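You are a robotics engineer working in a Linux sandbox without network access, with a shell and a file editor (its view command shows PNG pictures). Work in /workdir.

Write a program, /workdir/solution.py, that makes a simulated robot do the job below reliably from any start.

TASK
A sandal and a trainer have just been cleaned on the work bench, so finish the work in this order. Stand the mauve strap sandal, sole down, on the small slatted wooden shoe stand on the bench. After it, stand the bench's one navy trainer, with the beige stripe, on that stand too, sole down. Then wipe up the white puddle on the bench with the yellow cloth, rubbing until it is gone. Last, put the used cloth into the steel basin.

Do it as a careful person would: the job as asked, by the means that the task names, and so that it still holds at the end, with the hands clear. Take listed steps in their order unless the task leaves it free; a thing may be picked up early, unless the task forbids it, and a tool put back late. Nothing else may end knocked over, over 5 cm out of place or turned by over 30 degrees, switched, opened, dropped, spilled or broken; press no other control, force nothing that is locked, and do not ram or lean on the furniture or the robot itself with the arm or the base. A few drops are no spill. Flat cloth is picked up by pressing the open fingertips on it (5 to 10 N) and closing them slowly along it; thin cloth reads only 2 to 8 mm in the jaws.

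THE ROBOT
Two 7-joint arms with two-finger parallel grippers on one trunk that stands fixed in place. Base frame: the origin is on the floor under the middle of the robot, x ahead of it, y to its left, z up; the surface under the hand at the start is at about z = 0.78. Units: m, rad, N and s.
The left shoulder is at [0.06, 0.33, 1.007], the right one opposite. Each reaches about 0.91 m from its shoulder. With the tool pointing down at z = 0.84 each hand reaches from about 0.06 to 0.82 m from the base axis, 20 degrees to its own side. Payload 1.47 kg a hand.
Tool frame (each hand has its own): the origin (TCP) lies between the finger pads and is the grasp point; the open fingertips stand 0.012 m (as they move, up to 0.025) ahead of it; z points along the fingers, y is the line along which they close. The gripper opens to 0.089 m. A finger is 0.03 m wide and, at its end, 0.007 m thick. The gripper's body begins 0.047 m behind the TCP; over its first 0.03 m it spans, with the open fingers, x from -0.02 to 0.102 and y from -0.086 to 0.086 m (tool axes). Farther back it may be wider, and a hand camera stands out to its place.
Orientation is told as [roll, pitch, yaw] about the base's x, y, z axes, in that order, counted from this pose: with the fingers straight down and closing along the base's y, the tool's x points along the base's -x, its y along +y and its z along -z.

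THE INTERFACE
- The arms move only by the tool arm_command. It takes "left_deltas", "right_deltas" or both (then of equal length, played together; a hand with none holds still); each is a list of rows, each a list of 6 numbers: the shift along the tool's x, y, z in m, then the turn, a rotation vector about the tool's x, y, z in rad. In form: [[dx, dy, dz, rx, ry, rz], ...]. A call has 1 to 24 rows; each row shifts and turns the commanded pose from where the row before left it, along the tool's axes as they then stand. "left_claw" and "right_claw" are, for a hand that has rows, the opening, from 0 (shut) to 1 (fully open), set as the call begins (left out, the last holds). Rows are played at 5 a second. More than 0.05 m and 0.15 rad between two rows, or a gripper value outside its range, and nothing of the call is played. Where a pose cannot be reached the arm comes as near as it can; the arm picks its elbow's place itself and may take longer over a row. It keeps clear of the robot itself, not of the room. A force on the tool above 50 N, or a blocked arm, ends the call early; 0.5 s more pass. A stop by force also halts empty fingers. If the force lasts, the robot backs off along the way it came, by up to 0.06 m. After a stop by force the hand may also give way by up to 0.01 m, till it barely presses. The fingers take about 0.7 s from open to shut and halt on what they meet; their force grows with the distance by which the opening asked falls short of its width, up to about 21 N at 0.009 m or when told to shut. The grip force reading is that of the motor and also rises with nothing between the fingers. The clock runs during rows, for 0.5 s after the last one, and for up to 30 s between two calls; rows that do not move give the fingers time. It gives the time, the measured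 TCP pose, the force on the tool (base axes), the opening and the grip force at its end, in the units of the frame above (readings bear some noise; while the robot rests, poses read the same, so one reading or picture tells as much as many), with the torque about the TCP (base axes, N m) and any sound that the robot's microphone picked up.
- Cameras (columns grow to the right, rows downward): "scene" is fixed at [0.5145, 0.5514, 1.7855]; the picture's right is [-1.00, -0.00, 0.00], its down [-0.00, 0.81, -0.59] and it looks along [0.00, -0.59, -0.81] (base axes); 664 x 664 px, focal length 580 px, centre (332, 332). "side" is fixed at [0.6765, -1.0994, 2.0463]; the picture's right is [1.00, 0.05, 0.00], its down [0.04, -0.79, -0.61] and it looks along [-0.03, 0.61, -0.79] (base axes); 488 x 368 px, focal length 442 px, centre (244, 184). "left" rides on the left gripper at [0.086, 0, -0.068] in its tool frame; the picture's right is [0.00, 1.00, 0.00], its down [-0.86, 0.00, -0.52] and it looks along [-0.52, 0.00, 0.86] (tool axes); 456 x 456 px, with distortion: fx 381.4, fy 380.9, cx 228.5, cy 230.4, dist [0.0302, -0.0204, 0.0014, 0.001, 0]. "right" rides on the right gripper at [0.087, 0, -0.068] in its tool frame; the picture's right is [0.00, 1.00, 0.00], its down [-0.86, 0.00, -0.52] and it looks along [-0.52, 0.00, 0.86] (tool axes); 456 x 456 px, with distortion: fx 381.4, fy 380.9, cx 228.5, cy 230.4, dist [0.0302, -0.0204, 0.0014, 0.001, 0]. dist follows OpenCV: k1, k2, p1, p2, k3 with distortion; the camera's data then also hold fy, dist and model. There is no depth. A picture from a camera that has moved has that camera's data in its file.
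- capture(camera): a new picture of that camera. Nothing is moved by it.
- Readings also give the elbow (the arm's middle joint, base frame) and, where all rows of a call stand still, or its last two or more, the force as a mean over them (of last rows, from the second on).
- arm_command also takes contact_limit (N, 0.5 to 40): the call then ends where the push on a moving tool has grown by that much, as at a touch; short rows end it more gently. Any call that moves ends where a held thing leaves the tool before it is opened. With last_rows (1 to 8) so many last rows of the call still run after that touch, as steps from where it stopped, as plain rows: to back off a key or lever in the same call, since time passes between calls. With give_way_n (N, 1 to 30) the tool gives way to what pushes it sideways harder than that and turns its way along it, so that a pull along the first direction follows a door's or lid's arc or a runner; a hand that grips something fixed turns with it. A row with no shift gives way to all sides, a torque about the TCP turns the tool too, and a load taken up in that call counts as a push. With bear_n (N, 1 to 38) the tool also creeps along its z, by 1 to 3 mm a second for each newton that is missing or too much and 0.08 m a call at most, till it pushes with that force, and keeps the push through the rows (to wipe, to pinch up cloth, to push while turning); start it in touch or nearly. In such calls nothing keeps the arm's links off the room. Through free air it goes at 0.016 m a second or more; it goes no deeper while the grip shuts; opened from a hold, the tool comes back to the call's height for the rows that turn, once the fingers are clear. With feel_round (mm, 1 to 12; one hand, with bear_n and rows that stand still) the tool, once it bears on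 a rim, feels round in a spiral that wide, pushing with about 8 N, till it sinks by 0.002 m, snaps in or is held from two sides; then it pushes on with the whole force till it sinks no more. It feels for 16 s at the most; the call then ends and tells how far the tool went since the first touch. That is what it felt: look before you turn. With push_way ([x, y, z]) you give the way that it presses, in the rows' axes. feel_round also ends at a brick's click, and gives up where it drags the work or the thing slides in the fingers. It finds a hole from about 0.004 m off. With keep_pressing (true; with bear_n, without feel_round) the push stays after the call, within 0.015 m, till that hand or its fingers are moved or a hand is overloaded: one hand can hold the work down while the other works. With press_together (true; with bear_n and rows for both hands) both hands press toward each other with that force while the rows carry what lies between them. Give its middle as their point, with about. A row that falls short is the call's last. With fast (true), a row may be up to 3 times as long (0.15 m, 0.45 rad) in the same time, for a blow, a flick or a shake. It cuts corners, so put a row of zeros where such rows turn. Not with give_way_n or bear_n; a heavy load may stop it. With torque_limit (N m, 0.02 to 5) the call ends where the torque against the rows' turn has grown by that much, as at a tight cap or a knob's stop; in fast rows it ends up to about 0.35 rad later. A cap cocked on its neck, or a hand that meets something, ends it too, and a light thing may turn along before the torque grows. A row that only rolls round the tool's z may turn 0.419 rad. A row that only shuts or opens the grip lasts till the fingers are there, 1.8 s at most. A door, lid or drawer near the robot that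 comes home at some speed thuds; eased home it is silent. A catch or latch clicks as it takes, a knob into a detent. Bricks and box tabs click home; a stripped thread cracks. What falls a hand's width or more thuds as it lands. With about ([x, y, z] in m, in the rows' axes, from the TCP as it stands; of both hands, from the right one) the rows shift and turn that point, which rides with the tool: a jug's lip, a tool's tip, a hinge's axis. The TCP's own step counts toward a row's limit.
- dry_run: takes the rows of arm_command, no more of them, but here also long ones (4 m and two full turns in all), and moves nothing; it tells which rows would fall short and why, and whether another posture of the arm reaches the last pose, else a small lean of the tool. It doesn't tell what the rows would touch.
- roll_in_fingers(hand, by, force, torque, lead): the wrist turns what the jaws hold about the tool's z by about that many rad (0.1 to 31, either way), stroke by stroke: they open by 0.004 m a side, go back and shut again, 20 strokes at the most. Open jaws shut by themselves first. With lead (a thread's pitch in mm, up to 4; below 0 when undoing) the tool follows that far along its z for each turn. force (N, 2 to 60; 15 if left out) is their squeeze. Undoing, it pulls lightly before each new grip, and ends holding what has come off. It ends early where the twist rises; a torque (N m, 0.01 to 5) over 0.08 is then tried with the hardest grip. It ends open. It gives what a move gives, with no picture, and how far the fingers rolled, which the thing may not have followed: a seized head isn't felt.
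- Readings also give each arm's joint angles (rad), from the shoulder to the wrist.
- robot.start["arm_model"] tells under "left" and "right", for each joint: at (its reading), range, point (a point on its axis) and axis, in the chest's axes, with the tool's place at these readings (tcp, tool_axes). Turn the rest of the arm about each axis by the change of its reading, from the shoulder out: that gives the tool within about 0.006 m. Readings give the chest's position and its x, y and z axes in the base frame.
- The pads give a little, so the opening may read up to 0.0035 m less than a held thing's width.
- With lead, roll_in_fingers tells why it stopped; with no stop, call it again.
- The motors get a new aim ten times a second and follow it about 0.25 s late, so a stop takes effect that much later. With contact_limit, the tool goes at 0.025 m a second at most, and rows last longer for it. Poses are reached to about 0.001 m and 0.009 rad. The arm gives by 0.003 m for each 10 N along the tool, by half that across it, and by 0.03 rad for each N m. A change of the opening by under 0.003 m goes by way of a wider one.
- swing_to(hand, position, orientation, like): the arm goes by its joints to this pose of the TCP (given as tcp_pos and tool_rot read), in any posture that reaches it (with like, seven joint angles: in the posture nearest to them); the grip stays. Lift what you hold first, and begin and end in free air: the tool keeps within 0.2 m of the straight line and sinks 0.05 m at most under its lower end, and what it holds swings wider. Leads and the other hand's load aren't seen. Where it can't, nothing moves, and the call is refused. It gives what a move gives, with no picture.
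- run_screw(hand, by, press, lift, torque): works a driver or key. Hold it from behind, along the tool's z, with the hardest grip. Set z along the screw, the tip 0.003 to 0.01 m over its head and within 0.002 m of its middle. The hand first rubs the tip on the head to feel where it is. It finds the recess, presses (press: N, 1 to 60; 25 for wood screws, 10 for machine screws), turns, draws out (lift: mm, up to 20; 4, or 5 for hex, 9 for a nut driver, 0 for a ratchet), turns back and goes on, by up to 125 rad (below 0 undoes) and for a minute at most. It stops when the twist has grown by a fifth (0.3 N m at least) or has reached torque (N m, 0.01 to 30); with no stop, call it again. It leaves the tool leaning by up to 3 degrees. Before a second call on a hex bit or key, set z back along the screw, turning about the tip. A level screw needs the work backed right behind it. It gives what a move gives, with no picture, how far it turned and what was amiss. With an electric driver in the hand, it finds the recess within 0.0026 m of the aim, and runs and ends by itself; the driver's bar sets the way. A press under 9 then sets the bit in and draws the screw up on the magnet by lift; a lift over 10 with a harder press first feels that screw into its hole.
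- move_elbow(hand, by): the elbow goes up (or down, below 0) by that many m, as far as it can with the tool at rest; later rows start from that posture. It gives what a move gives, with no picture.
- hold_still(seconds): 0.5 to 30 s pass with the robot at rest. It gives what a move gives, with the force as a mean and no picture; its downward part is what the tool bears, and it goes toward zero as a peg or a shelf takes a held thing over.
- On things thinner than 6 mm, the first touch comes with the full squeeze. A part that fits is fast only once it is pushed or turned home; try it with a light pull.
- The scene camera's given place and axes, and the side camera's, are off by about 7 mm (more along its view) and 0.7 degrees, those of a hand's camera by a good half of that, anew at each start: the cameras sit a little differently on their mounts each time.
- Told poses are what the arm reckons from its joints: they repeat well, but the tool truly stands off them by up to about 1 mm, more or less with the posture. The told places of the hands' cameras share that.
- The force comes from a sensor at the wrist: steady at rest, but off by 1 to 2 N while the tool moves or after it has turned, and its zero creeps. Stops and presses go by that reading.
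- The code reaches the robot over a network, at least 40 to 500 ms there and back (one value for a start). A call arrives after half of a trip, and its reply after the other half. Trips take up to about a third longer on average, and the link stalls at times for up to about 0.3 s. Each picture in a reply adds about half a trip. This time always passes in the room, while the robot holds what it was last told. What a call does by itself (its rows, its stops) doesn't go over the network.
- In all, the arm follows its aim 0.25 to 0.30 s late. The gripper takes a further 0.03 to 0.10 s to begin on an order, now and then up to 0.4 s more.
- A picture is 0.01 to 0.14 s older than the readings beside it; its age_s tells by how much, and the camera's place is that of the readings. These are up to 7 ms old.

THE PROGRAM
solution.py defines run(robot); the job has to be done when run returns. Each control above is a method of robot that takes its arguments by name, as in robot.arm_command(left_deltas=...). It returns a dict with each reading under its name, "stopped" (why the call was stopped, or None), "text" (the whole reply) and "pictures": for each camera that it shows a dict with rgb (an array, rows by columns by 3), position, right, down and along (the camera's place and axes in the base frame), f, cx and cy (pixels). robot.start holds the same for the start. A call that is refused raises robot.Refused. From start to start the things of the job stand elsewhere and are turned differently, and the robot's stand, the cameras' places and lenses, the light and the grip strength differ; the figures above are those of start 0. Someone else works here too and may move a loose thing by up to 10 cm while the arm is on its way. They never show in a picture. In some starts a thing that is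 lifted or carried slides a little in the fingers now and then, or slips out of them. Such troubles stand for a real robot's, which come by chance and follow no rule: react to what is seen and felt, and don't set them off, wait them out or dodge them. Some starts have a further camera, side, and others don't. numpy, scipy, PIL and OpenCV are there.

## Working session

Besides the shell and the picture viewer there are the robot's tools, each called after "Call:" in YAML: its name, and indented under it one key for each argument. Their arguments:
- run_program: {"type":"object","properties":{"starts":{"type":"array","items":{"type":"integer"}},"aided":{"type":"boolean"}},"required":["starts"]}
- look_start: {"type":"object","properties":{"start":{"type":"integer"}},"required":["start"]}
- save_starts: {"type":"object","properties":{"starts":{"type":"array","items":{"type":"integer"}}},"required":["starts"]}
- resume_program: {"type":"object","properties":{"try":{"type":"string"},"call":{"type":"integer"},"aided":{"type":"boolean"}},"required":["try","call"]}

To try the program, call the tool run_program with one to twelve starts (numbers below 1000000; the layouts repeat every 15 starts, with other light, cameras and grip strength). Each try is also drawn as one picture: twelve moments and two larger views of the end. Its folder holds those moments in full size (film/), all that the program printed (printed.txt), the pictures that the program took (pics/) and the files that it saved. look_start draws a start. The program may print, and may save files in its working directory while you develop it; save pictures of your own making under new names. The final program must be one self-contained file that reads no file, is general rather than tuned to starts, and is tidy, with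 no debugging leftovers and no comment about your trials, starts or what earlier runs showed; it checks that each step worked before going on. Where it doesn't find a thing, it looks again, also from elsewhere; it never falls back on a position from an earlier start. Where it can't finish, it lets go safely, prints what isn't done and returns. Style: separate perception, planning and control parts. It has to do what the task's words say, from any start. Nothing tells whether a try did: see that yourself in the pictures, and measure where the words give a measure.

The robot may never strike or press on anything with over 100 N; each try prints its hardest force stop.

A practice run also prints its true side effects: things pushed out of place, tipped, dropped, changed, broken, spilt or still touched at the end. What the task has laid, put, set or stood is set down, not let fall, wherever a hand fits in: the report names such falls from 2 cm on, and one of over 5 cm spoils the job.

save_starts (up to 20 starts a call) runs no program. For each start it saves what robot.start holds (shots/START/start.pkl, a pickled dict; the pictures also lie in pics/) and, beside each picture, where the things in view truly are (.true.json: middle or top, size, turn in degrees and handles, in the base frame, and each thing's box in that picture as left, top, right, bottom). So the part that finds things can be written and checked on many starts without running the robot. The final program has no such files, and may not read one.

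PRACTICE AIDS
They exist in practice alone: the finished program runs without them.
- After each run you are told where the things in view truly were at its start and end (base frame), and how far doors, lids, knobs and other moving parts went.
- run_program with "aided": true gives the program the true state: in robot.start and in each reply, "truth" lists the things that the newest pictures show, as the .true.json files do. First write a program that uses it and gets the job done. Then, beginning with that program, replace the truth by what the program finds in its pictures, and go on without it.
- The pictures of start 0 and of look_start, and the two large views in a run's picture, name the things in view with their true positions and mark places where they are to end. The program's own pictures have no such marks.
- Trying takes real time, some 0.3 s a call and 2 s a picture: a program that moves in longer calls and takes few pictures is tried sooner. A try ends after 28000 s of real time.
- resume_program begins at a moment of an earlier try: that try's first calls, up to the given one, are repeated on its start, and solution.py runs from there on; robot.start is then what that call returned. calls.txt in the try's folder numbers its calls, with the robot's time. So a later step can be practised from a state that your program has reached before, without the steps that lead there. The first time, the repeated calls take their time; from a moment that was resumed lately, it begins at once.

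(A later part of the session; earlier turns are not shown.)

```bash
cd /workdir && ls && cat src/00_head.py src/10_models.py
```

```text
__pycache__
dev
pics
runs
shots
solution.py
src
start0
view
"""Stand the sandal and the trainer on the shoe stand, wipe up the puddle, put the cloth in the basin.

The parts, in order: geometry, models of the things, perception, planning, control, the job.
Units are m, rad, N and s, in the robot's base frame unless said otherwise.
"""
from dataclasses import dataclass, field, replace
from itertools import product

import cv2
import numpy as np
from scipy.spatial.transform import Rotation

BENCH_Z = 0.78
HANDS = ("left", "right")
SHOULDER = {"left": np.array([0.06, 0.33, 1.007]), "right": np.array([0.06, -0.33, 1.007])}
WORK_AREA = ((0.15, 1.1), (-0.9, 0.9))
UP = np.array([0.0, 0.0, 1.0])


class GiveUp(Exception):
    """A step cannot be finished."""


# ======================================================================== geometry

def wrap(angle):
    return (angle + np.pi) % (2 * np.pi) - np.pi


def turn(vector):
    return Rotation.from_rotvec(vector).as_matrix()


def level(heading):
    return np.array([np.cos(heading), np.sin(heading), 0.0])


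def bearing(vector):
    return float(np.arctan2(vector[1], vector[0]))


@dataclass(frozen=True)
class Pose:
    """A frame: its origin p, and its axes as the columns of R."""
    p: np.ndarray
    R: np.ndarray

    def __matmul__(self, other):
        return Pose(self.p + self.R @ other.p, self.R @ other.R)

    def inverse(self):
        return Pose(-self.R.T @ self.p, self.R.T)

    def out(self, points):
        return np.asarray(points) @ self.R.T + self.p

    def into(self, points):
        return (np.asarray(points) - self.p) @ self.R

    def shifted(self, shift):
        return Pose(self.p + shift, self.R)

    def at_height(self, z):
        return Pose(np.array([self.p[0], self.p[1], z]), self.R)

    @property
    def heading(self):
        return bearing(self.R[:, 0])


def upright(position, heading=0.0):
    return Pose(np.array(position, float), turn(heading * UP))


def tool_axes(heading, lean=0.0, toward=None):
    """Tool x along `heading`, the fingers leaning from straight down toward the heading `toward`."""
    swing = lean * level((heading if toward is None else toward) - np.pi / 2)
    return turn(swing) @ turn(heading * UP) @ np.diag([1.0, -1.0, -1.0])


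def swing_and_heading(axes):
    """Split tool axes into the lean from straight down (a rotation vector) and the heading."""
    normal = np.cross(-UP, axes[:, 2])
    size = np.linalg.norm(normal)
    swing = normal * np.arctan2(size, -axes[2, 2]) / max(size, 1e-9)
    return swing, bearing(turn(-swing) @ axes[:, 0])


def box(x, y, z):
    return np.array(list(product(x, y, z)), float)


def ring(radius, z, count=28):
    angles = np.linspace(0, 2 * np.pi, count, endpoint=False)
    return np.c_[radius * np.cos(angles), radius * np.sin(angles), np.full(count, z)]


# ======================================================================== models of the things
#
# A thing's frame has its origin under its middle, z up and x along it (a shoe's toe is at +x).
# Its shape is a list of convex pieces, each with the look it has in a picture.

@dataclass(frozen=True)
class Thing:
    name: str
    size: tuple
    pieces: list
    mark: str
    least_mark: float
    good_match: float
    headings: tuple


def loft(sections):
    """Convex pieces between successive cross-sections."""
    return [np.vstack(pair) for pair in zip(sections, sections[1:])]


def section(x, *levels):
    """A cross-section at x, from (half width, height) pairs."""
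    return np.array([(x, side * width, z) for width, z in levels for side in (-1, 1)])


def arch(x_from, x_to, path):
    return loft([np.array([(x_from, y, z), (x_to, y, z)]) for y, z in path])


SOLE_OUTLINE = [(-0.122, 0.004), (-0.112, 0.019), (-0.097, 0.029), (-0.075, 0.034), (-0.015, 0.035),
                (0.040, 0.044), (0.062, 0.044), (0.092, 0.034), (0.112, 0.019), (0.122, 0.004)]
TOE_STRAP = [(-0.047, 0.008), (-0.045, 0.030), (-0.022, 0.044), (0.022, 0.046), (0.045, 0.032), (0.047, 0.008)]
INSTEP_STRAP = [(-0.037, 0.024), (-0.034, 0.055), (-0.014, 0.080), (0.016, 0.089), (0.040, 0.072), (0.039, 0.024)]
HEEL_STRAP = [(-0.040, -0.039), (-0.095, -0.033), (-0.120, -0.013), (-0.120, 0.016), (-0.095, 0.036), (-0.040, 0.040)]

SANDAL = Thing(
    "sandal", (0.244, 0.096, 0.09),
    [("footbed", piece) for piece in loft([section(x, (w, 0.014), (w, 0.017)) for x, w in SOLE_OUTLINE])]
    + [("strap", piece) for piece in arch(0.039, 0.071, TOE_STRAP) + arch(-0.037, -0.006, INSTEP_STRAP)
       + loft([np.array([(x, y, 0.027), (x, y, 0.049)]) for x, y in HEEL_STRAP])],
    "mauve", 0.2, 0.7, tuple(np.arange(12) * np.pi / 6))

# x, then the upper's half width and height at the welt, at its shoulder and at its top
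TRAINER_SECTIONS = [(-0.123, 0.022, 0.026, 0.016, 0.060, 0.004, 0.088),
                    (-0.106, 0.036, 0.032, 0.030, 0.060, 0.026, 0.104),
                    (-0.086, 0.037, 0.031, 0.038, 0.060, 0.040, 0.086),
                    (-0.019, 0.038, 0.026, 0.033, 0.059, 0.020, 0.095),
                    (0.036, 0.042, 0.028, 0.037, 0.050, 0.010, 0.078),
                    (0.072, 0.043, 0.028, 0.038, 0.043, 0.015, 0.060),
                    (0.109, 0.031, 0.026, 0.028, 0.035, 0.010, 0.046),
                    (0.123, 0.014, 0.030, 0.012, 0.036, 0.004, 0.036)]

TRAINER = Thing(
    "trainer", (0.259, 0.091, 0.11),
    [("upper", piece) for piece in loft([section(row[0], row[1:3], row[3:5], row[5:7]) for row in TRAINER_SECTIONS])],
    "navy", 0.15, 0.6, tuple(np.arange(12) * np.pi / 6))

STAND = Thing(
    "shoe stand", (0.43, 0.26, 0.066),
    [("slats", box((-0.215, 0.215), (-0.13, 0.13), (0.054, 0.066)))]
    + [("slats", box((-0.21, 0.21), (y - 0.011, y + 0.011), (0.03, 0.054))) for y in (-0.115, 0.115)],
    "red", 0.35, 0.5, tuple(np.arange(6) * np.pi / 6))

BASIN_RADIUS = 0.122
BASIN = Thing("basin", (0.244, 0.244, 0.078), [("steel", ring(BASIN_RADIUS, 0.078))], "grey", 0.7, 0.9, (0.0,))

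FULL_OPENING = 0.0887
UPPER_ARM, FOREARM, FOREARM_CRANK = 0.2977, 0.3512, 0.2225
WRIST_BEHIND_TCP, WRIST_OFFSET = 0.247, 0.076
GRIPPER_BODY = [np.vstack([box((-0.02, 0.02), (-0.04, 0.04), (-0.047,)), ring(0.044, -0.12, 8)]),
                np.vstack([ring(0.046, z, 8) for z in (-0.12, -0.17, -0.22, -0.29)]),
                box((-0.062, -0.03), (-0.025, 0.025), (-0.13, -0.085)),
                box((0.07, 0.11), (-0.022, 0.022), (-0.10, -0.056))]


def fingertip_length(width):
    """How far the fingertips stand ahead of the TCP; they swing forward as they close."""
    return 0.025 - 0.013 * (width / FULL_OPENING) ** 2


def finger_pieces(width):
    """The fingers and their knuckles, in the tool frame."""
    inner, tip = width / 2, fingertip_length(width)
    pieces = []
    for side in (-1, 1):
        pieces.append(np.vstack([box((-0.016, 0.016), (side * inner, side * (inner + 0.007)), (tip,)),
                                 box((-0.016, 0.016), (side * inner, side * (inner + 0.014)), (tip - 0.035,))]))
        pieces.append(np.vstack([box((-0.018, 0.018), (side * inner, side * (inner + 0.02)), (tip - 0.03,)),
                                 box((-0.018, 0.018), (side * inner, side * (inner + 0.041)), (-0.05, -0.077))]))
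    return pieces


def wrist_point(hand, tool):
    along = tool.R[:, 2]
    behind = tool.p - WRIST_BEHIND_TCP * along
    outward = level(bearing(behind - SHOULDER[hand]))
    outward -= (outward @ along) * along
    return behind - WRIST_OFFSET * outward / np.linalg.norm(outward)
```

```bash
cd /workdir && cat src/20_perception.py
```

```text
# ======================================================================== perception

def soft(*tests):
    """+1 where all tests clearly hold, -1 where one clearly fails."""
    return np.clip(np.minimum.reduce(tests), -1, 1).astype(np.float32)


def colour_maps(rgb):
    """How much each pixel looks like each material. Colours are taken relative to the
    bench's wood, which cancels the camera's exposure and colour cast."""
    logs = np.log(cv2.GaussianBlur(rgb.astype(np.float32), (0, 0), 0.8) + 8)
    shades = np.dstack([logs[..., 0] - logs[..., 1], logs[..., 2] - logs[..., 1], logs.mean(axis=2)])
    hue, saturation, value = cv2.split(cv2.cvtColor(rgb, cv2.COLOR_RGB2HSV))
    wood = (hue > 7) & (hue < 19) & (saturation > 70) & (value > 50)
    wood_shade = np.median(shades[wood], axis=0) if wood.mean() > 0.02 else (0.33, -0.30, 4.65)
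    redder, bluer, lighter = np.moveaxis(shades - wood_shade, 2, 0)
    cool = 1.56 * bluer - 1.72 * redder
    pink = 0.74 * bluer + 0.67 * redder
    maps = {"grey": soft((cool - 0.45) / 0.2, (1.8 - cool) / 0.2),
            "mauve": soft((pink - 0.12) / 0.05, (cool - 0.25) / 0.15, (1.15 - cool) / 0.15),
            "red": soft((pink - 0.09) / 0.04, (0.3 - cool) / 0.15, (bluer + 0.2) / 0.1),
            "navy": soft((cool - 1.14) / 0.08, (1.8 - cool) / 0.2, (0.3 - lighter) / 0.2, (pink + 0.04) / 0.04),
            "yellow": soft((-0.3 - bluer) / 0.15, (0.15 - redder) / 0.1),
            "white": soft((cool - 0.55) / 0.2, (0.1 - pink) / 0.05, (lighter - 0.1) / 0.15),
            "wood": soft((0.4 - abs(cool)) / 0.15, (0.09 - abs(pink)) / 0.04)}
    not_wood = np.maximum(maps["grey"], maps["mauve"])
    maps["strap"] = 0.4 * not_wood + 0.6 * maps["mauve"]
    maps["footbed"] = 0.6 * not_wood + 0.4 * np.minimum(maps["grey"], -maps["mauve"])
    maps["upper"] = np.minimum(soft((cool - 0.6) / 0.2, (1.8 - cool) / 0.2, (0.4 - lighter) / 0.2),
                               0.75 + 0.25 * maps["navy"])
    maps["slats"] = np.maximum(maps["red"], 0) - 0.7 * np.maximum(maps["wood"], 0)
    maps["steel"] = maps["grey"]
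    return maps


@dataclass(frozen=True)
class Camera:
    pose: Pose
    focal: np.ndarray
    centre: np.ndarray
    distortion: tuple

    @staticmethod
    def of(picture):
        axes = np.column_stack([picture["right"], picture["down"], picture["along"]])
        return Camera(Pose(np.array(picture["position"], float), axes),
                      np.array([picture["f"], picture.get("fy", picture["f"])]),
                      np.array([picture["cx"], picture["cy"]]), tuple(picture.get("dist", np.zeros(5))))

    def shifted(self, shift):
        return replace(self, pose=self.pose.shifted(shift))

    def project(self, points):
        return self.pixels(self.pose.into(points))

    def pixels(self, local):
        depth = np.maximum(local[..., 2], 0.01)
        x, y = local[..., 0] / depth, local[..., 1] / depth
        k1, k2, p1, p2, k3 = self.distortion
        r2 = np.minimum(x * x + y * y, 1.0)
        gain = 1 + r2 * (k1 + r2 * (k2 + r2 * k3))
        bent = np.stack([x * gain + 2 * p1 * x * y + p2 * (r2 + 2 * x * x),
                         y * gain + 2 * p2 * x * y + p1 * (r2 + 2 * y * y)], axis=-1)
        return np.clip(bent * self.focal + self.centre, -4000, 4000)


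def paint(canvas, pixels, value):
    hull = cv2.convexHull(np.round(pixels * 16).astype(np.int32))
    cv2.fillConvexPoly(canvas, hull, value, cv2.LINE_8, 4)


class View:
    """A picture as material maps, which are zero where the robot hides the scene."""

    def __init__(self, rgb, camera, robot_pieces):
        self.camera = camera
        hidden = np.zeros(rgb.shape[:2], np.uint8)
        for piece in robot_pieces:
            if camera.pose.into(piece)[:, 2].max() > 0.02:
                paint(hidden, camera.project(piece), 1)
        self.clear = 1 - cv2.dilate(hidden, np.ones((9, 9), np.uint8))
        self.maps = {name: values * self.clear for name, values in colour_maps(rgb).items()}
        self.maps["clear"] = self.clear.astype(np.float32)

    def sample(self, name, points):
        """A map's values at a 2-D grid of points in space."""
        pixels = self.camera.project(points).astype(np.float32)
        return cv2.remap(self.maps[name], pixels[..., 0], pixels[..., 1], cv2.INTER_LINEAR)

    def silhouette(self, thing, pose, margin=0):
        """The picture's window round a thing, and the mask of each look in it."""
        counts = np.cumsum([len(piece) for _, piece in thing.pieces])
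        pixels = self.camera.project(pose.out(np.vstack([piece for _, piece in thing.pieces])))
        limit = self.clear.shape[::-1]
        low = np.clip(pixels.min(axis=0) - 1 - margin, 0, limit).astype(int)
        high = np.clip(pixels.max(axis=0) + 2 + margin, 0, limit).astype(int)
        if np.any(high <= low):
            return None, {}
        looks = list(dict.fromkeys(look for look, _ in thing.pieces))
        labels = np.zeros((high - low)[::-1], np.uint8)
        for (look, _), corners in zip(thing.pieces, np.split(pixels - low, counts)):
            paint(labels, corners, looks.index(look) + 1)
        window = np.s_[low[1]:high[1], low[0]:high[0]]
        return window, {look: labels == index + 1 for index, look in enumerate(looks)}

    def pixel_area(self, point):
        return (np.linalg.norm(point - self.camera.pose.p) / self.camera.focal[0]) ** 2

    def evidence(self, thing, pose):
        """The area (m^2) that looks as the thing would at this pose, less the area that does not."""
        window, masks = self.silhouette(thing, pose)
        return sum(float(self.maps[look][window][mask].sum()) for look, mask in masks.items())


@dataclass(frozen=True)
class Sighting:
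    """A fitted pose. `match` is how well the inside looks right (-1 to 1), `mark` the share with
    the thing's own colour, `apart` the share of its border that looks different, and `seen`
    the share of it that is in view."""
    pose: Pose
    match: float
    mark: float
    apart: float
    seen: float

    @property
    def quality(self):
        return self.match * self.apart


def judge(thing, pose, view):
    border = max(3, int(0.012 / np.sqrt(view.pixel_area(pose.p))))
    window, masks = view.silhouette(thing, pose, border + 1)
    if window is None:
        return Sighting(pose, -1.0, 0.0, 0.0, 0.0)
    clear = view.clear[window] > 0
    whole = np.any(list(masks.values()), axis=0)
    inside = whole & clear
    rim = (cv2.dilate(whole.astype(np.uint8), np.ones((2 * border + 1,) * 2, np.uint8)) > 0) & ~whole & clear
    if inside.sum() < 50 or not rim.any():
        return Sighting(pose, -1.0, 0.0, 0.0, 0.0)
    alike = np.max([view.maps[look][window] for look in masks], axis=0)
    corners = view.camera.project(pose.out(np.vstack([piece for _, piece in thing.pieces])))
    framed = np.mean(np.all((corners >= 0) & (corners < view.clear.shape[::-1]), axis=1))
    return Sighting(pose, view.evidence(thing, pose) / inside.sum(),
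                    float(np.mean(view.maps[thing.mark][window][inside] > 0)),
                    float(np.mean(alike[rim] < 0.3)), framed * inside.sum() / whole.sum())


def climb(score, pose, moves, scale, finest):
    """Pattern search: try each move both ways, and halve the moves when none helps."""
    best = score(pose)
    while scale >= finest:
        improved = False
        for move, sign in product(moves, (1, -1)):
            trial = Pose(pose.p + sign * scale * move[:3], turn(sign * scale * move[3:]) @ pose.R)
            value = score(trial)
            if value > best:
                pose, best, improved = trial, value, True
        if not improved:
            scale /= 2
    return pose


def fit(thing, pose, views, coarsest=0.016, finest=0.0005):
    """Slide and turn a thing on its support till its outline suits the pictures best."""
    moves = [np.r_[pose_axis, 0, 0, 0] for pose_axis in (level(pose.heading), level(pose.heading + np.pi / 2))]
    if len(thing.headings) > 1:
        moves.append(np.r_[0, 0, 0, 2 * UP / thing.size[0]])
    weights = [view.pixel_area(pose.p) for view in views]

    def score(trial):
        return sum(weight * view.evidence(thing, trial) for weight, view in zip(weights, views))
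    return climb(score, pose, moves, coarsest, finest)


def plan_grid(x_range, y_range, z, cell):
    xs, ys = np.meshgrid(np.arange(*x_range, cell), np.arange(*y_range, cell), indexing="ij")
    return np.dstack([xs, ys, np.full_like(xs, z)])


def colour_spots(thing, view, count=4):
    """Places in the work area where the thing's own colour stands out from what is round it."""
    cell = 0.005
    grid = plan_grid(*WORK_AREA, BENCH_Z + 0.7 * thing.size[2], cell)
    present = np.maximum(view.sample(thing.mark, grid), 0)
    spread = 0.22 * np.hypot(*thing.size[:2]) / cell
    bench = np.maximum(np.maximum(view.sample("wood", grid), view.sample("red", grid)), 0)
    standing_out = cv2.GaussianBlur(present, (0, 0), spread) - cv2.GaussianBlur(present, (0, 0), 2 * spread)
    standing_out *= cv2.GaussianBlur(bench, (0, 0), 2 * spread)
    spots = []
    for _ in range(count):
        index = np.unravel_index(np.argmax(standing_out), standing_out.shape)
        if standing_out[index] < 0.003:
            break
        spots.append(grid[index])
        standing_out[np.linalg.norm(grid - grid[index], axis=2) < 0.5 * thing.size[0]] = 0
    return spots


def is_sound(thing, sighting):
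    return sighting.match > 0.4 and sighting.mark > thing.least_mark and sighting.apart > 0.55 and sighting.seen > 0.4


def search(thing, view, support_at):
    """The best sighting of a thing standing upright anywhere in the view, or None."""
    sightings = []
    for spot in colour_spots(thing, view):
        for z in support_at(spot):
            rough = [fit(thing, upright((*spot[:2], z), heading), [view], 0.032, 0.016) for heading in thing.headings]
            rough.sort(key=lambda pose: -view.evidence(thing, pose))
            sightings += [judge(thing, fit(thing, pose, [view], 0.008, 0.001), view) for pose in rough[:3]]
    return max((s for s in sightings if is_sound(thing, s)), key=lambda s: s.quality * s.seen ** 0.25, default=None)


@dataclass(frozen=True)
class Patch:
    """A region of one colour: its most inward point, its outline and its area."""
    heart: np.ndarray
    outline: np.ndarray
    area: float
    on_wood: float


def patches(view, name, z, cell=0.002):
    """The regions that look like a material, as laid on the level z, the largest first."""
    grid = plan_grid(*WORK_AREA, z, cell)
    mask = cv2.morphologyEx((view.sample(name, grid) > 0).astype(np.uint8), cv2.MORPH_OPEN, np.ones((3, 3), np.uint8))
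    wood = np.maximum(view.sample("wood", grid), view.sample("red", grid)) > 0
    found = []
    for contour in cv2.findContours(mask, cv2.RETR_EXTERNAL, cv2.CHAIN_APPROX_NONE)[0]:
        if cv2.contourArea(contour) * cell ** 2 < 1e-4:
            continue
        region = cv2.drawContours(np.zeros_like(mask), [contour], -1, 1, -1)
        border = cv2.dilate(region, np.ones((9, 9), np.uint8)) > cv2.dilate(region, np.ones((3, 3), np.uint8))
        depth = cv2.GaussianBlur(cv2.distanceTransform(region, cv2.DIST_L2, 5), (0, 0), 3)
        found.append(Patch(grid[np.unravel_index(np.argmax(depth), depth.shape)], grid[contour[:, 0, 1], contour[:, 0, 0]],
                           float((region & mask).sum()) * cell ** 2, float(wood[border].mean())))
    return sorted(found, key=lambda patch: -patch.area)


def find_cloth(view, z=BENCH_Z + 0.025):
    return next((patch for patch in patches(view, "yellow", z) if patch.area > 0.003), None)


def find_puddle(view, occupied):
    """The largest white patch that has bare bench round it and is not part of a known thing."""
    return next((patch for patch in patches(view, "white", BENCH_Z)
                 if 0.002 < patch.area < 0.03 and patch.on_wood > 0.6 and not occupied(patch.heart)), None)


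FINGER_OUTLINE = np.array([(0.015, 0.0515, -0.008), (0.015, 0.0515, 0.0115), (0.015, 0.0444, 0.0115),
                           (-0.015, 0.0444, 0.0115), (-0.015, 0.0444, -0.015)])


def mounting_error(brightness, camera):
    """The shift (tool axes) of a hand camera from its told place that puts the open fingers' outline
    on the dark edges in `brightness`. `camera` is given in the tool frame."""
    points, normals = [], []
    for side in (-1, 1):
        outline = FINGER_OUTLINE * (1, side, 1)
        middle = camera.project(outline).mean(axis=0)
        for a, b in zip(outline, outline[1:]):
            ends = camera.project(np.array([a, b]))
            normal = np.array([ends[0, 1] - ends[1, 1], ends[1, 0] - ends[0, 0]])
            normal *= np.sign(normal @ (ends.mean(axis=0) - middle)) / np.linalg.norm(normal)
            points += list(np.linspace(a, b, 10)[2:-2])
            normals += [normal] * 6
    points, normals = np.array(points), np.array(normals)
    shift = np.zeros(3)
    for step, count, gap in ((0.0015, 11, 4.0), (0.0005, 4, 2.0), (0.0002, 3, 1.5)):
        shifts = shift + step * box(*[np.arange(-count, count + 1)] * 3)
        pixels = camera.project(points - shifts[:, None])
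        outer, inner = (cv2.remap(brightness, (pixels + way * gap * normals).astype(np.float32), None,
                                  cv2.INTER_LINEAR, borderMode=cv2.BORDER_REPLICATE) for way in (1, -1))
        shift = shifts[np.argmax(np.tanh(1.5 * (outer - inner)).sum(axis=1))]
    return shift


def robot_outline(rig, camera_name):
    """Convex pieces, in the base frame, of the robot's parts that this camera may have in view."""
    pieces = []
    cube = box(*[(-0.055, 0.055)] * 3)
    for hand in HANDS:
        tool = rig.tool(hand)
        pieces += [tool.out(piece) for piece in finger_pieces(rig.width(hand))]
        if camera_name != hand:
            pieces += [tool.out(piece) for piece in GRIPPER_BODY]
        if camera_name not in HANDS:
            joints = [SHOULDER[hand] - 0.3 * UP, SHOULDER[hand], rig.elbow(hand), wrist_point(hand, tool),
                      tool.out((0, 0, -WRIST_BEHIND_TCP))]
            pieces += [np.vstack([a + cube, b + cube]) for a, b in zip(joints, joints[1:])]
    return pieces


class Eyes:
    """Takes pictures, and corrects each camera's told place."""

    def __init__(self, robot, rig):
        self.robot, self.rig = robot, rig
        self.fixed = [name for name in ("scene", "side") if name in robot.start["pictures"]]
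        self.bias = {name: np.zeros(3) for name in self.fixed}
        self.mount = {hand: np.zeros(3) for hand in HANDS}
        self.finger_pictures = {hand: [] for hand in HANDS}
        for hand in HANDS:
            if hand in robot.start["pictures"]:
                self.calibrate_hand(hand, robot.start["pictures"][hand])

    def calibrate_hand(self, hand, picture):
        if self.rig.width(hand) > FULL_OPENING - 0.001 and len(self.finger_pictures[hand]) < 4:
            self.finger_pictures[hand].append(np.log(picture["rgb"][..., 0].astype(np.float32) + 8))
            camera = Camera.of(picture)
            camera = replace(camera, pose=self.rig.tool(hand).inverse() @ camera.pose)
            self.mount[hand] = mounting_error(np.mean(self.finger_pictures[hand], axis=0), camera)

    def look(self, name):
        picture = self.robot.capture(camera=name)["pictures"][name]
        if name in HANDS:
            self.calibrate_hand(name, picture)
            shift = self.rig.tool(name).R @ self.mount[name]
        else:
            shift = self.bias[name]
        return View(picture["rgb"], Camera.of(picture).shifted(shift), robot_outline(self.rig, name))
```

```bash
cd /workdir && cat src/30_planning.py src/40_control.py
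```

```text
# ======================================================================== planning

TRAVEL_Z = BENCH_Z + 0.23
HOVER = 0.075
LONGEST_REACH = 0.636
HAND_CAMERA = np.array([0.086, 0.0, -0.068])
HAND_CAMERA_AXIS = np.array([-0.518, 0.0, 0.855])


@dataclass(frozen=True)
class Grip:
    """Where a shoe is held, in its frame, with the fingers closing across it.
    `leans` gives the allowed leans of the tool, toward its own x, for x along the toe and along the heel.
    `sag` is how much lower than at rest the shoe's lowest point hangs when carried."""
    point: tuple
    leans: tuple
    widths: tuple
    sag: float

    def tools(self):
        for heading, leans in zip((0.0, np.pi), self.leans):
            for lean in np.radians(leans):
                yield Pose(np.array(self.point), tool_axes(heading, lean)), abs(lean)


STRAP_PINCH = Grip((-0.022, 0.002, 0.068), ((-10, 0, 10, 20, 30, 40), (0, 10, 20, 30, 40)), (0.0015, 0.02), 0.045)
TRAINER_WAIST = Grip((-0.012, 0.0, 0.061), ((-10, 0, 10, 20, 26), (12, 20, 30)), (0.07, 0.086), 0.005)


def posture(hand, tool):
    """With the elbow up: the wrist's distance from the shoulder, its bend, the tool's lean out
    of the arm's plane, its twist, and the elbow's height."""
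    wrist = wrist_point(hand, tool) - SHOULDER[hand]
    span, azimuth = np.linalg.norm(wrist), bearing(wrist)
    rise = np.arctan2(wrist[2], np.hypot(*wrist[:2]))
    slope = rise - np.arccos(np.clip((span ** 2 + FOREARM ** 2 - UPPER_ARM ** 2) / (2 * span * FOREARM), -1, 1))
    along = tool.R[:, 2]
    bend = slope - FOREARM_CRANK + np.pi / 2 - np.arctan2(along @ level(azimuth), -along[2])
    sideways = abs(np.arcsin(along @ level(azimuth + np.pi / 2)))
    twist = wrap(swing_and_heading(tool.R)[1] - azimuth)
    return span, bend, sideways, twist, SHOULDER[hand][2] + wrist[2] - FOREARM * np.sin(slope)


def strain(hand, tool):
    """0 for an easy pose, more toward the arm's limits, infinite beyond them."""
    span, bend, sideways, twist, _ = posture(hand, tool)
    from_axis = np.linalg.norm((wrist_point(hand, tool) - SHOULDER[hand])[:2])
    if span > LONGEST_REACH or from_axis < 0.12 or bend < 0.15 + 0.5 * sideways or abs(twist) > 2.6:
        return np.inf
    return (max(0, span - 0.59) / 0.046) ** 2 + max(0, abs(twist) - 1.8) + 2 * max(0, 0.5 + sideways - bend) \
        + 10 * max(0, 0.2 - from_axis)


def path(hand, start, end, step, start_twist=None):
    """Tool poses on the straight way from start to end, turning the way that the wrist allows."""
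    (swing0, heading0), (swing1, _) = swing_and_heading(start.R), swing_and_heading(end.R)
    azimuth0, azimuth1 = (bearing(wrist_point(hand, pose) - SHOULDER[hand]) for pose in (start, end))
    near = azimuth0 + (posture(hand, start)[3] if start_twist is None else start_twist)
    heading0 = near + wrap(heading0 - near)
    heading1 = azimuth0 + wrap(azimuth1 - azimuth0) + posture(hand, end)[3]
    rotation = abs(heading1 - heading0) + np.linalg.norm(swing1 - swing0)
    count = int(max(1, np.ceil(np.linalg.norm(end.p - start.p) / step), np.ceil(rotation / min(0.13, 3.3 * step))))
    return [Pose(start.p + t * (end.p - start.p),
                 turn(swing0 + t * (swing1 - swing0)) @ tool_axes(heading0 + t * (heading1 - heading0)))
            for t in np.arange(1, count + 1) / count]


def park_pose(hand):
    azimuth = np.radians(72 if hand == "left" else -72)
    return Pose(SHOULDER[hand] + 0.38 * level(azimuth) + 0.08 * UP, tool_axes(azimuth))


def view_pose(hand, target, distance):
    """A pose from which the hand's camera sees the target, as nearly from above as is easy."""
    azimuth = bearing(target - SHOULDER[hand])
    options = []
    for lean, back in product(np.radians(np.arange(0, 70, 6)), (0.0, 0.05, 0.1, 0.2, 0.3)):
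        axes = tool_axes(azimuth, lean)
        tool = Pose(target - axes @ (distance * HAND_CAMERA_AXIS + HAND_CAMERA) - back * level(azimuth), axes)
        tool = tool.at_height(max(tool.p[2], TRAVEL_Z))
        options.append((2 * strain(hand, tool) + abs(lean - 0.56) + 8 * back, tool))
    cost, tool = min(options, key=lambda option: option[0])
    return tool if np.isfinite(cost) else None


def footprint(thing, pose):
    """Points along the edge of the area that a thing covers."""
    length, width = thing.size[0] / 2, thing.size[1] / 2
    sides = box(np.linspace(-0.8 * length, 0.8 * length, 5), (-width, width), (0,))
    return pose.out(np.vstack([sides, box((-length, length), (0,), (0,))]))


def distance_to(thing, pose, points, flat=False):
    """Signed distance of each point from a thing's bounding shape, or from its plan if `flat`."""
    local = pose.into(points)
    if thing is BASIN:
        beyond = np.hypot(local[..., :1], local[..., 1:2]) - BASIN_RADIUS
    else:
        beyond = np.abs(local[..., :2]) - np.array(thing.size[:2]) / 2
    if not flat:
        beyond = np.concatenate([beyond, local[..., 2:] - thing.size[2]], axis=-1)
    return np.linalg.norm(np.maximum(beyond, 0), axis=-1) + np.minimum(beyond.max(axis=-1), 0)


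def gripper_points(width):
    return np.vstack(GRIPPER_BODY + finger_pieces(width))


def clearance(points, obstacles, flat=False):
    return min((distance_to(thing, pose, points, flat).min() for thing, pose in obstacles), default=1.0)


def crowding(gap, wanted):
    """0 while a gap is as wide as wanted, steeply more below that."""
    return (max(0, wanted - gap) / (0.5 * wanted)) ** 2


def stands_on(stand, shoe, margin=0.0):
    """Whether a shoe is at the stand's top with the length of its sole over the slats."""
    sole = shoe.out(box((-0.09, 0.09), (-0.025, 0.025), (0,)))
    return abs(shoe.p[2] - BENCH_Z - STAND.size[2]) < 0.01 and distance_to(STAND, stand, sole, True).max() < -margin


def stand_slots(stand):
    """Poses for a shoe across the stand, each with a cost for being off its centre line."""
    for along, across, heading, skew in product(np.linspace(-0.14, 0.14, 9), (0, -0.018, 0.018),
                                                (np.pi / 2, -np.pi / 2), (0, -0.15, 0.15)):
        slot = stand @ upright((along, across, STAND.size[2]), heading + skew)
        if abs(along) + 0.13 * abs(skew) < 0.141:
            yield slot, 40 * abs(across) + 3 * abs(skew)


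@dataclass(frozen=True)
class Transfer:
    """`hold` is the tool in the shoe's frame, `slot` the shoe's place in the stand's frame."""
    hand: str
    hold: Pose
    slot: Pose
    cost: float


def carry_height(shoe, grip, start, end, hand, hold, obstacles):
    """The height of the tool at which the carried shoe clears the clutter and all that it passes over."""
    swept = np.vstack([footprint(shoe, tool @ hold.inverse()) for tool in path(hand, start, end, 0.05)])
    tops = [pose.p[2] + thing.size[2] + 0.015 for thing, pose in obstacles
            if distance_to(thing, pose, swept, True).min() < 0.015]
    return max([BENCH_Z + 0.1] + tops) + grip.sag + hold.p[2]


def plan_transfer(shoe, grip, pose, stand, others, hands=HANDS, leave_room=False):
    """The easiest way to take a shoe from `pose` to a free place on the stand, or None."""
    obstacles = others + [(STAND, stand)]
    fingers = gripper_points(FULL_OPENING)
    slots = []
    for slot, cost in stand_slots(stand):
        gap = clearance(footprint(shoe, slot), [(t, p) for t, p in others if p.p[2] > BENCH_Z + 0.03], True)
        if gap > 0.025:
            room = 12 * (0.14 - abs(stand.into(slot.p)[0])) if leave_room else 0
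            slots.append((slot, cost + room + crowding(gap, 0.06) + 1.5 * np.linalg.norm(slot.p - pose.p)))
    options = []
    for hand, (hold, lean) in product(hands, grip.tools()):
        pick = pose @ hold
        pick_cost = strain(hand, pick) + strain(hand, pick.shifted((0.1 + grip.sag) * UP)) + 1.2 * lean \
            + crowding(clearance(pick.out(fingers), obstacles), 0.015)
        if not np.isfinite(pick_cost):
            continue
        for slot, slot_cost in slots:
            place = slot @ hold
            cost = pick_cost + slot_cost + strain(hand, place.shifted(0.08 * UP))
            if np.isfinite(cost):
                cost += strain(hand, place) + crowding(clearance(place.out(fingers), others), 0.02) \
                    + 0.3 * abs(posture(hand, place)[3] - posture(hand, pick)[3])
                options.append(Transfer(hand, hold, stand.inverse() @ slot, cost))
    finished = []
    for option in sorted(options, key=lambda o: o.cost)[:40]:
        pick, place = pose @ option.hold, stand @ option.slot @ option.hold
        height = carry_height(shoe, grip, pick, place, option.hand, option.hold, obstacles)
        way = path(option.hand, pick.at_height(height), place.at_height(height), 0.08)
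        cost = option.cost + 10 * (height - place.p[2]) + 0.3 * max(strain(option.hand, tool) for tool in way)
        finished.append(replace(option, cost=cost))
    return min((o for o in finished if np.isfinite(o.cost)), key=lambda o: o.cost, default=None)


def way_out(shoe, pose, stand):
    """A small level shift that frees a shoe which lies against the stand."""
    edge = footprint(shoe, pose)
    if pose.p[2] > BENCH_Z + 0.03 or distance_to(STAND, stand, edge, True).min() > 0.015:
        return np.zeros(3)
    shifts = [0.015 * level(stand.heading + quarter * np.pi / 2) for quarter in range(4)]
    return max(shifts, key=lambda shift: distance_to(STAND, stand, edge + shift, True).min())


def plan_press(hand, points, width, obstacles, lift, square=False):
    """Tool axes with which the fingertips can press on all of `points`, and the cost of that.
    With `square` both open fingertips meet the surface together."""
    azimuth = bearing(np.mean(points, axis=0) - SHOULDER[hand])
    gripper = gripper_points(width)
    options = []
    for twist, lean in product(np.radians(np.arange(-135, 136, 15)), np.radians((0, 8, 16, 24, 32))):
        axes = tool_axes(azimuth + twist, lean, None if square else azimuth)
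        tools = [Pose(point - fingertip_length(width) * axes[:, 2], axes) for point in points]
        cost = max(strain(hand, tool.shifted(z * UP)) for tool in tools for z in (0, lift)) + 3 * lean + 0.1 * abs(twist)
        if np.isfinite(cost):
            cost += crowding(min(clearance(tool.out(gripper), obstacles) for tool in tools), 0.02)
        options.append((cost, axes))
    return min(options, key=lambda option: option[0])


def wiping_strokes(outline, margin, crosswise, stand, obstacles):
    """The corners of back-and-forth strokes over an outline, kept a little off the obstacles."""
    frame = upright(outline.mean(axis=0), stand.heading + (np.pi / 2 if crosswise else 0))
    local = frame.into(outline)
    low, high = local.min(axis=0) - margin, local.max(axis=0) + margin
    corners = []
    for index, y in enumerate(np.linspace(low[1], high[1], int(np.ceil((high[1] - low[1]) / 0.025)) + 1)):
        lane = frame.out(box(np.linspace(low[0], high[0], 30), (y,), (0,)))
        lane = [point for point in lane if clearance(point, obstacles, True) > 0.04]
        corners += [lane[0], lane[-1]][::1 if index % 2 else -1] if lane else []
    return np.array(corners)


def plan_drop(hand, basin):
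    """The pose over the basin, and the lowest pose in it, from which to let the cloth go."""
    azimuth = bearing(basin.p - SHOULDER[hand])
    gripper = gripper_points(0.6 * FULL_OPENING)
    options = []
    for lean, short in product(np.radians(np.arange(0, 56, 5)), (0.0, 0.01, 0.02, 0.035)):
        axes = tool_axes(azimuth, lean)
        tool = Pose(basin.p - short * level(azimuth) - 0.02 * axes[:, 2], axes)
        local = basin.into(tool.out(gripper))
        wall = np.interp(np.hypot(local[:, 0], local[:, 1]), (0.05, 0.095), (0.02, BASIN.size[2] + 0.012))
        low = tool.shifted((wall - local[:, 2]).max() * UP)
        high = tool.at_height(BENCH_Z + 0.27)
        options.append((strain(hand, low) + strain(hand, high) + 2 * lean + 40 * short, high, low))
    return min(options, key=lambda option: option[0])


def detour(start, end, stand):
    """Points to pass on the way so that a hanging cloth goes round the stand, not over it."""
    corners = stand.out(box((-0.31, 0.31), (-0.22, 0.22), (0,)))
    routes = [[]] + [[np.array([*corner[:2], end[2]])] for corner in corners if corner[0] < stand.p[0]]

    def cost(route):
        stops = [start] + route + [end]
        points = np.vstack([np.linspace(a, b, 15) for a, b in zip(stops, stops[1:])])
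        length = np.linalg.norm(np.diff(points, axis=0), axis=1)
        return length.sum() + 60 * length @ np.maximum(0, 0.07 - distance_to(STAND, stand, points[1:], True))
    return min(routes, key=cost)


# ======================================================================== control

DONE, TOUCHED, LOST, FAILED = "done", "touched", "lost", "failed"
STILL = [0.0] * 6
MOST_ROWS = 24


def rows_through(start, poses):
    steps = [a.inverse() @ b for a, b in zip([start] + poses, poses)]
    return [[float(v) for v in np.r_[step.p, Rotation.from_matrix(step.R).as_rotvec()]] for step in steps]


class Rig:
    """Moves the arms to poses in the base frame and keeps the latest readings."""

    def __init__(self, robot):
        self.robot = robot
        self.reading = robot.start
        self.aim = {hand: self.tool(hand) for hand in HANDS}
        self.twist_sign = {}
        for hand in HANDS:
            model = robot.start["arm_model"][hand]
            self.twist_sign[hand] = -np.sign(np.dot(model["axis"][-1], model["tool_axes"][2]))

    def tool(self, hand):
        axes = Rotation.from_euler("xyz", self.reading[hand + "_tool_rot"]).as_matrix() @ np.diag([-1.0, 1.0, -1.0])
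        return Pose(np.array(self.reading[hand + "_tcp_pos"], float), axes)

    def width(self, hand):
        return self.reading[hand + "_gripper_width"]

    def elbow(self, hand):
        return np.array(self.reading[hand + "_elbow"], float)

    def twist(self, hand):
        return self.twist_sign[hand] * self.reading[hand + "_joint angles"][-1]

    def play(self, hand, rows, **options):
        self.reading = self.robot.arm_command(**{hand + "_deltas": rows}, **options)
        stopped = self.reading["stopped"] or ""
        if "left the tool" in stopped:
            return LOST
        if "as much as was asked" in stopped:
            return TOUCHED
        return FAILED if stopped or "out of reach" in self.reading["text"] else DONE

    def follow(self, hand, poses, **options):
        """Pass through closely spaced poses and come to rest at the last."""
        rows = rows_through(self.aim[hand], poses) + [STILL]
        outcome = DONE
        while rows and outcome == DONE:
            outcome = self.play(hand, rows[:MOST_ROWS], **options)
            rows = rows[MOST_ROWS:]
        measured = self.tool(hand)
        on_aim = outcome == DONE and np.linalg.norm(measured.p - poses[-1].p) < 0.003 and "bear_n" not in options
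        self.aim[hand] = poses[-1] if on_aim else measured
        return outcome

    def move(self, hand, *targets, step=0.04, **options):
        """Go by straight lines through the targets, `step` a row."""
        poses, twist = [], self.twist(hand)
        for start, target in zip((self.aim[hand],) + targets, targets):
            poses += path(hand, start, target, step, twist)
            twist = None
        return self.follow(hand, poses, **options)

    def grip(self, hand, opening, **options):
        outcome = self.play(hand, [STILL] * (6 if options else 1), **{hand + "_claw": opening}, **options)
        if options or outcome != DONE:
            self.aim[hand] = self.tool(hand)
        return outcome

    def raise_elbow(self, hand):
        droop = posture(hand, self.aim[hand])[4] - self.elbow(hand)[2]
        if droop > 0.015:
            self.reading = self.robot.move_elbow(hand=hand, by=float(droop))
            self.aim[hand] = self.tool(hand)

    def travel(self, hand, target):
        """Take the empty hand up, across at a safe height, and to the target."""
        here = self.aim[hand]
        stops = [here.at_height(TRAVEL_Z)] if here.p[2] < TRAVEL_Z - 0.01 else []
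        outcome = self.move(hand, *stops, target.at_height(max(target.p[2], TRAVEL_Z)), step=0.045)
        self.raise_elbow(hand)
        if outcome == DONE and target.p[2] < TRAVEL_Z:
            outcome = self.move(hand, target, step=0.025)
        return outcome

    def park(self, hand):
        if np.linalg.norm(self.aim[hand].p - park_pose(hand).p) > 0.02:
            self.travel(hand, park_pose(hand))

    def press_along(self, hand, points, force, step):
        """Slide the tool through level points while it presses down on what is under it."""
        poses, here = [], self.aim[hand]
        for point in points:
            poses += path(hand, here, Pose(point, here.R).at_height(here.p[2]), step)
            here = poses[-1]
        return self.follow(hand, poses, bear_n=force, push_way=[float(v) for v in -UP @ here.R])
```

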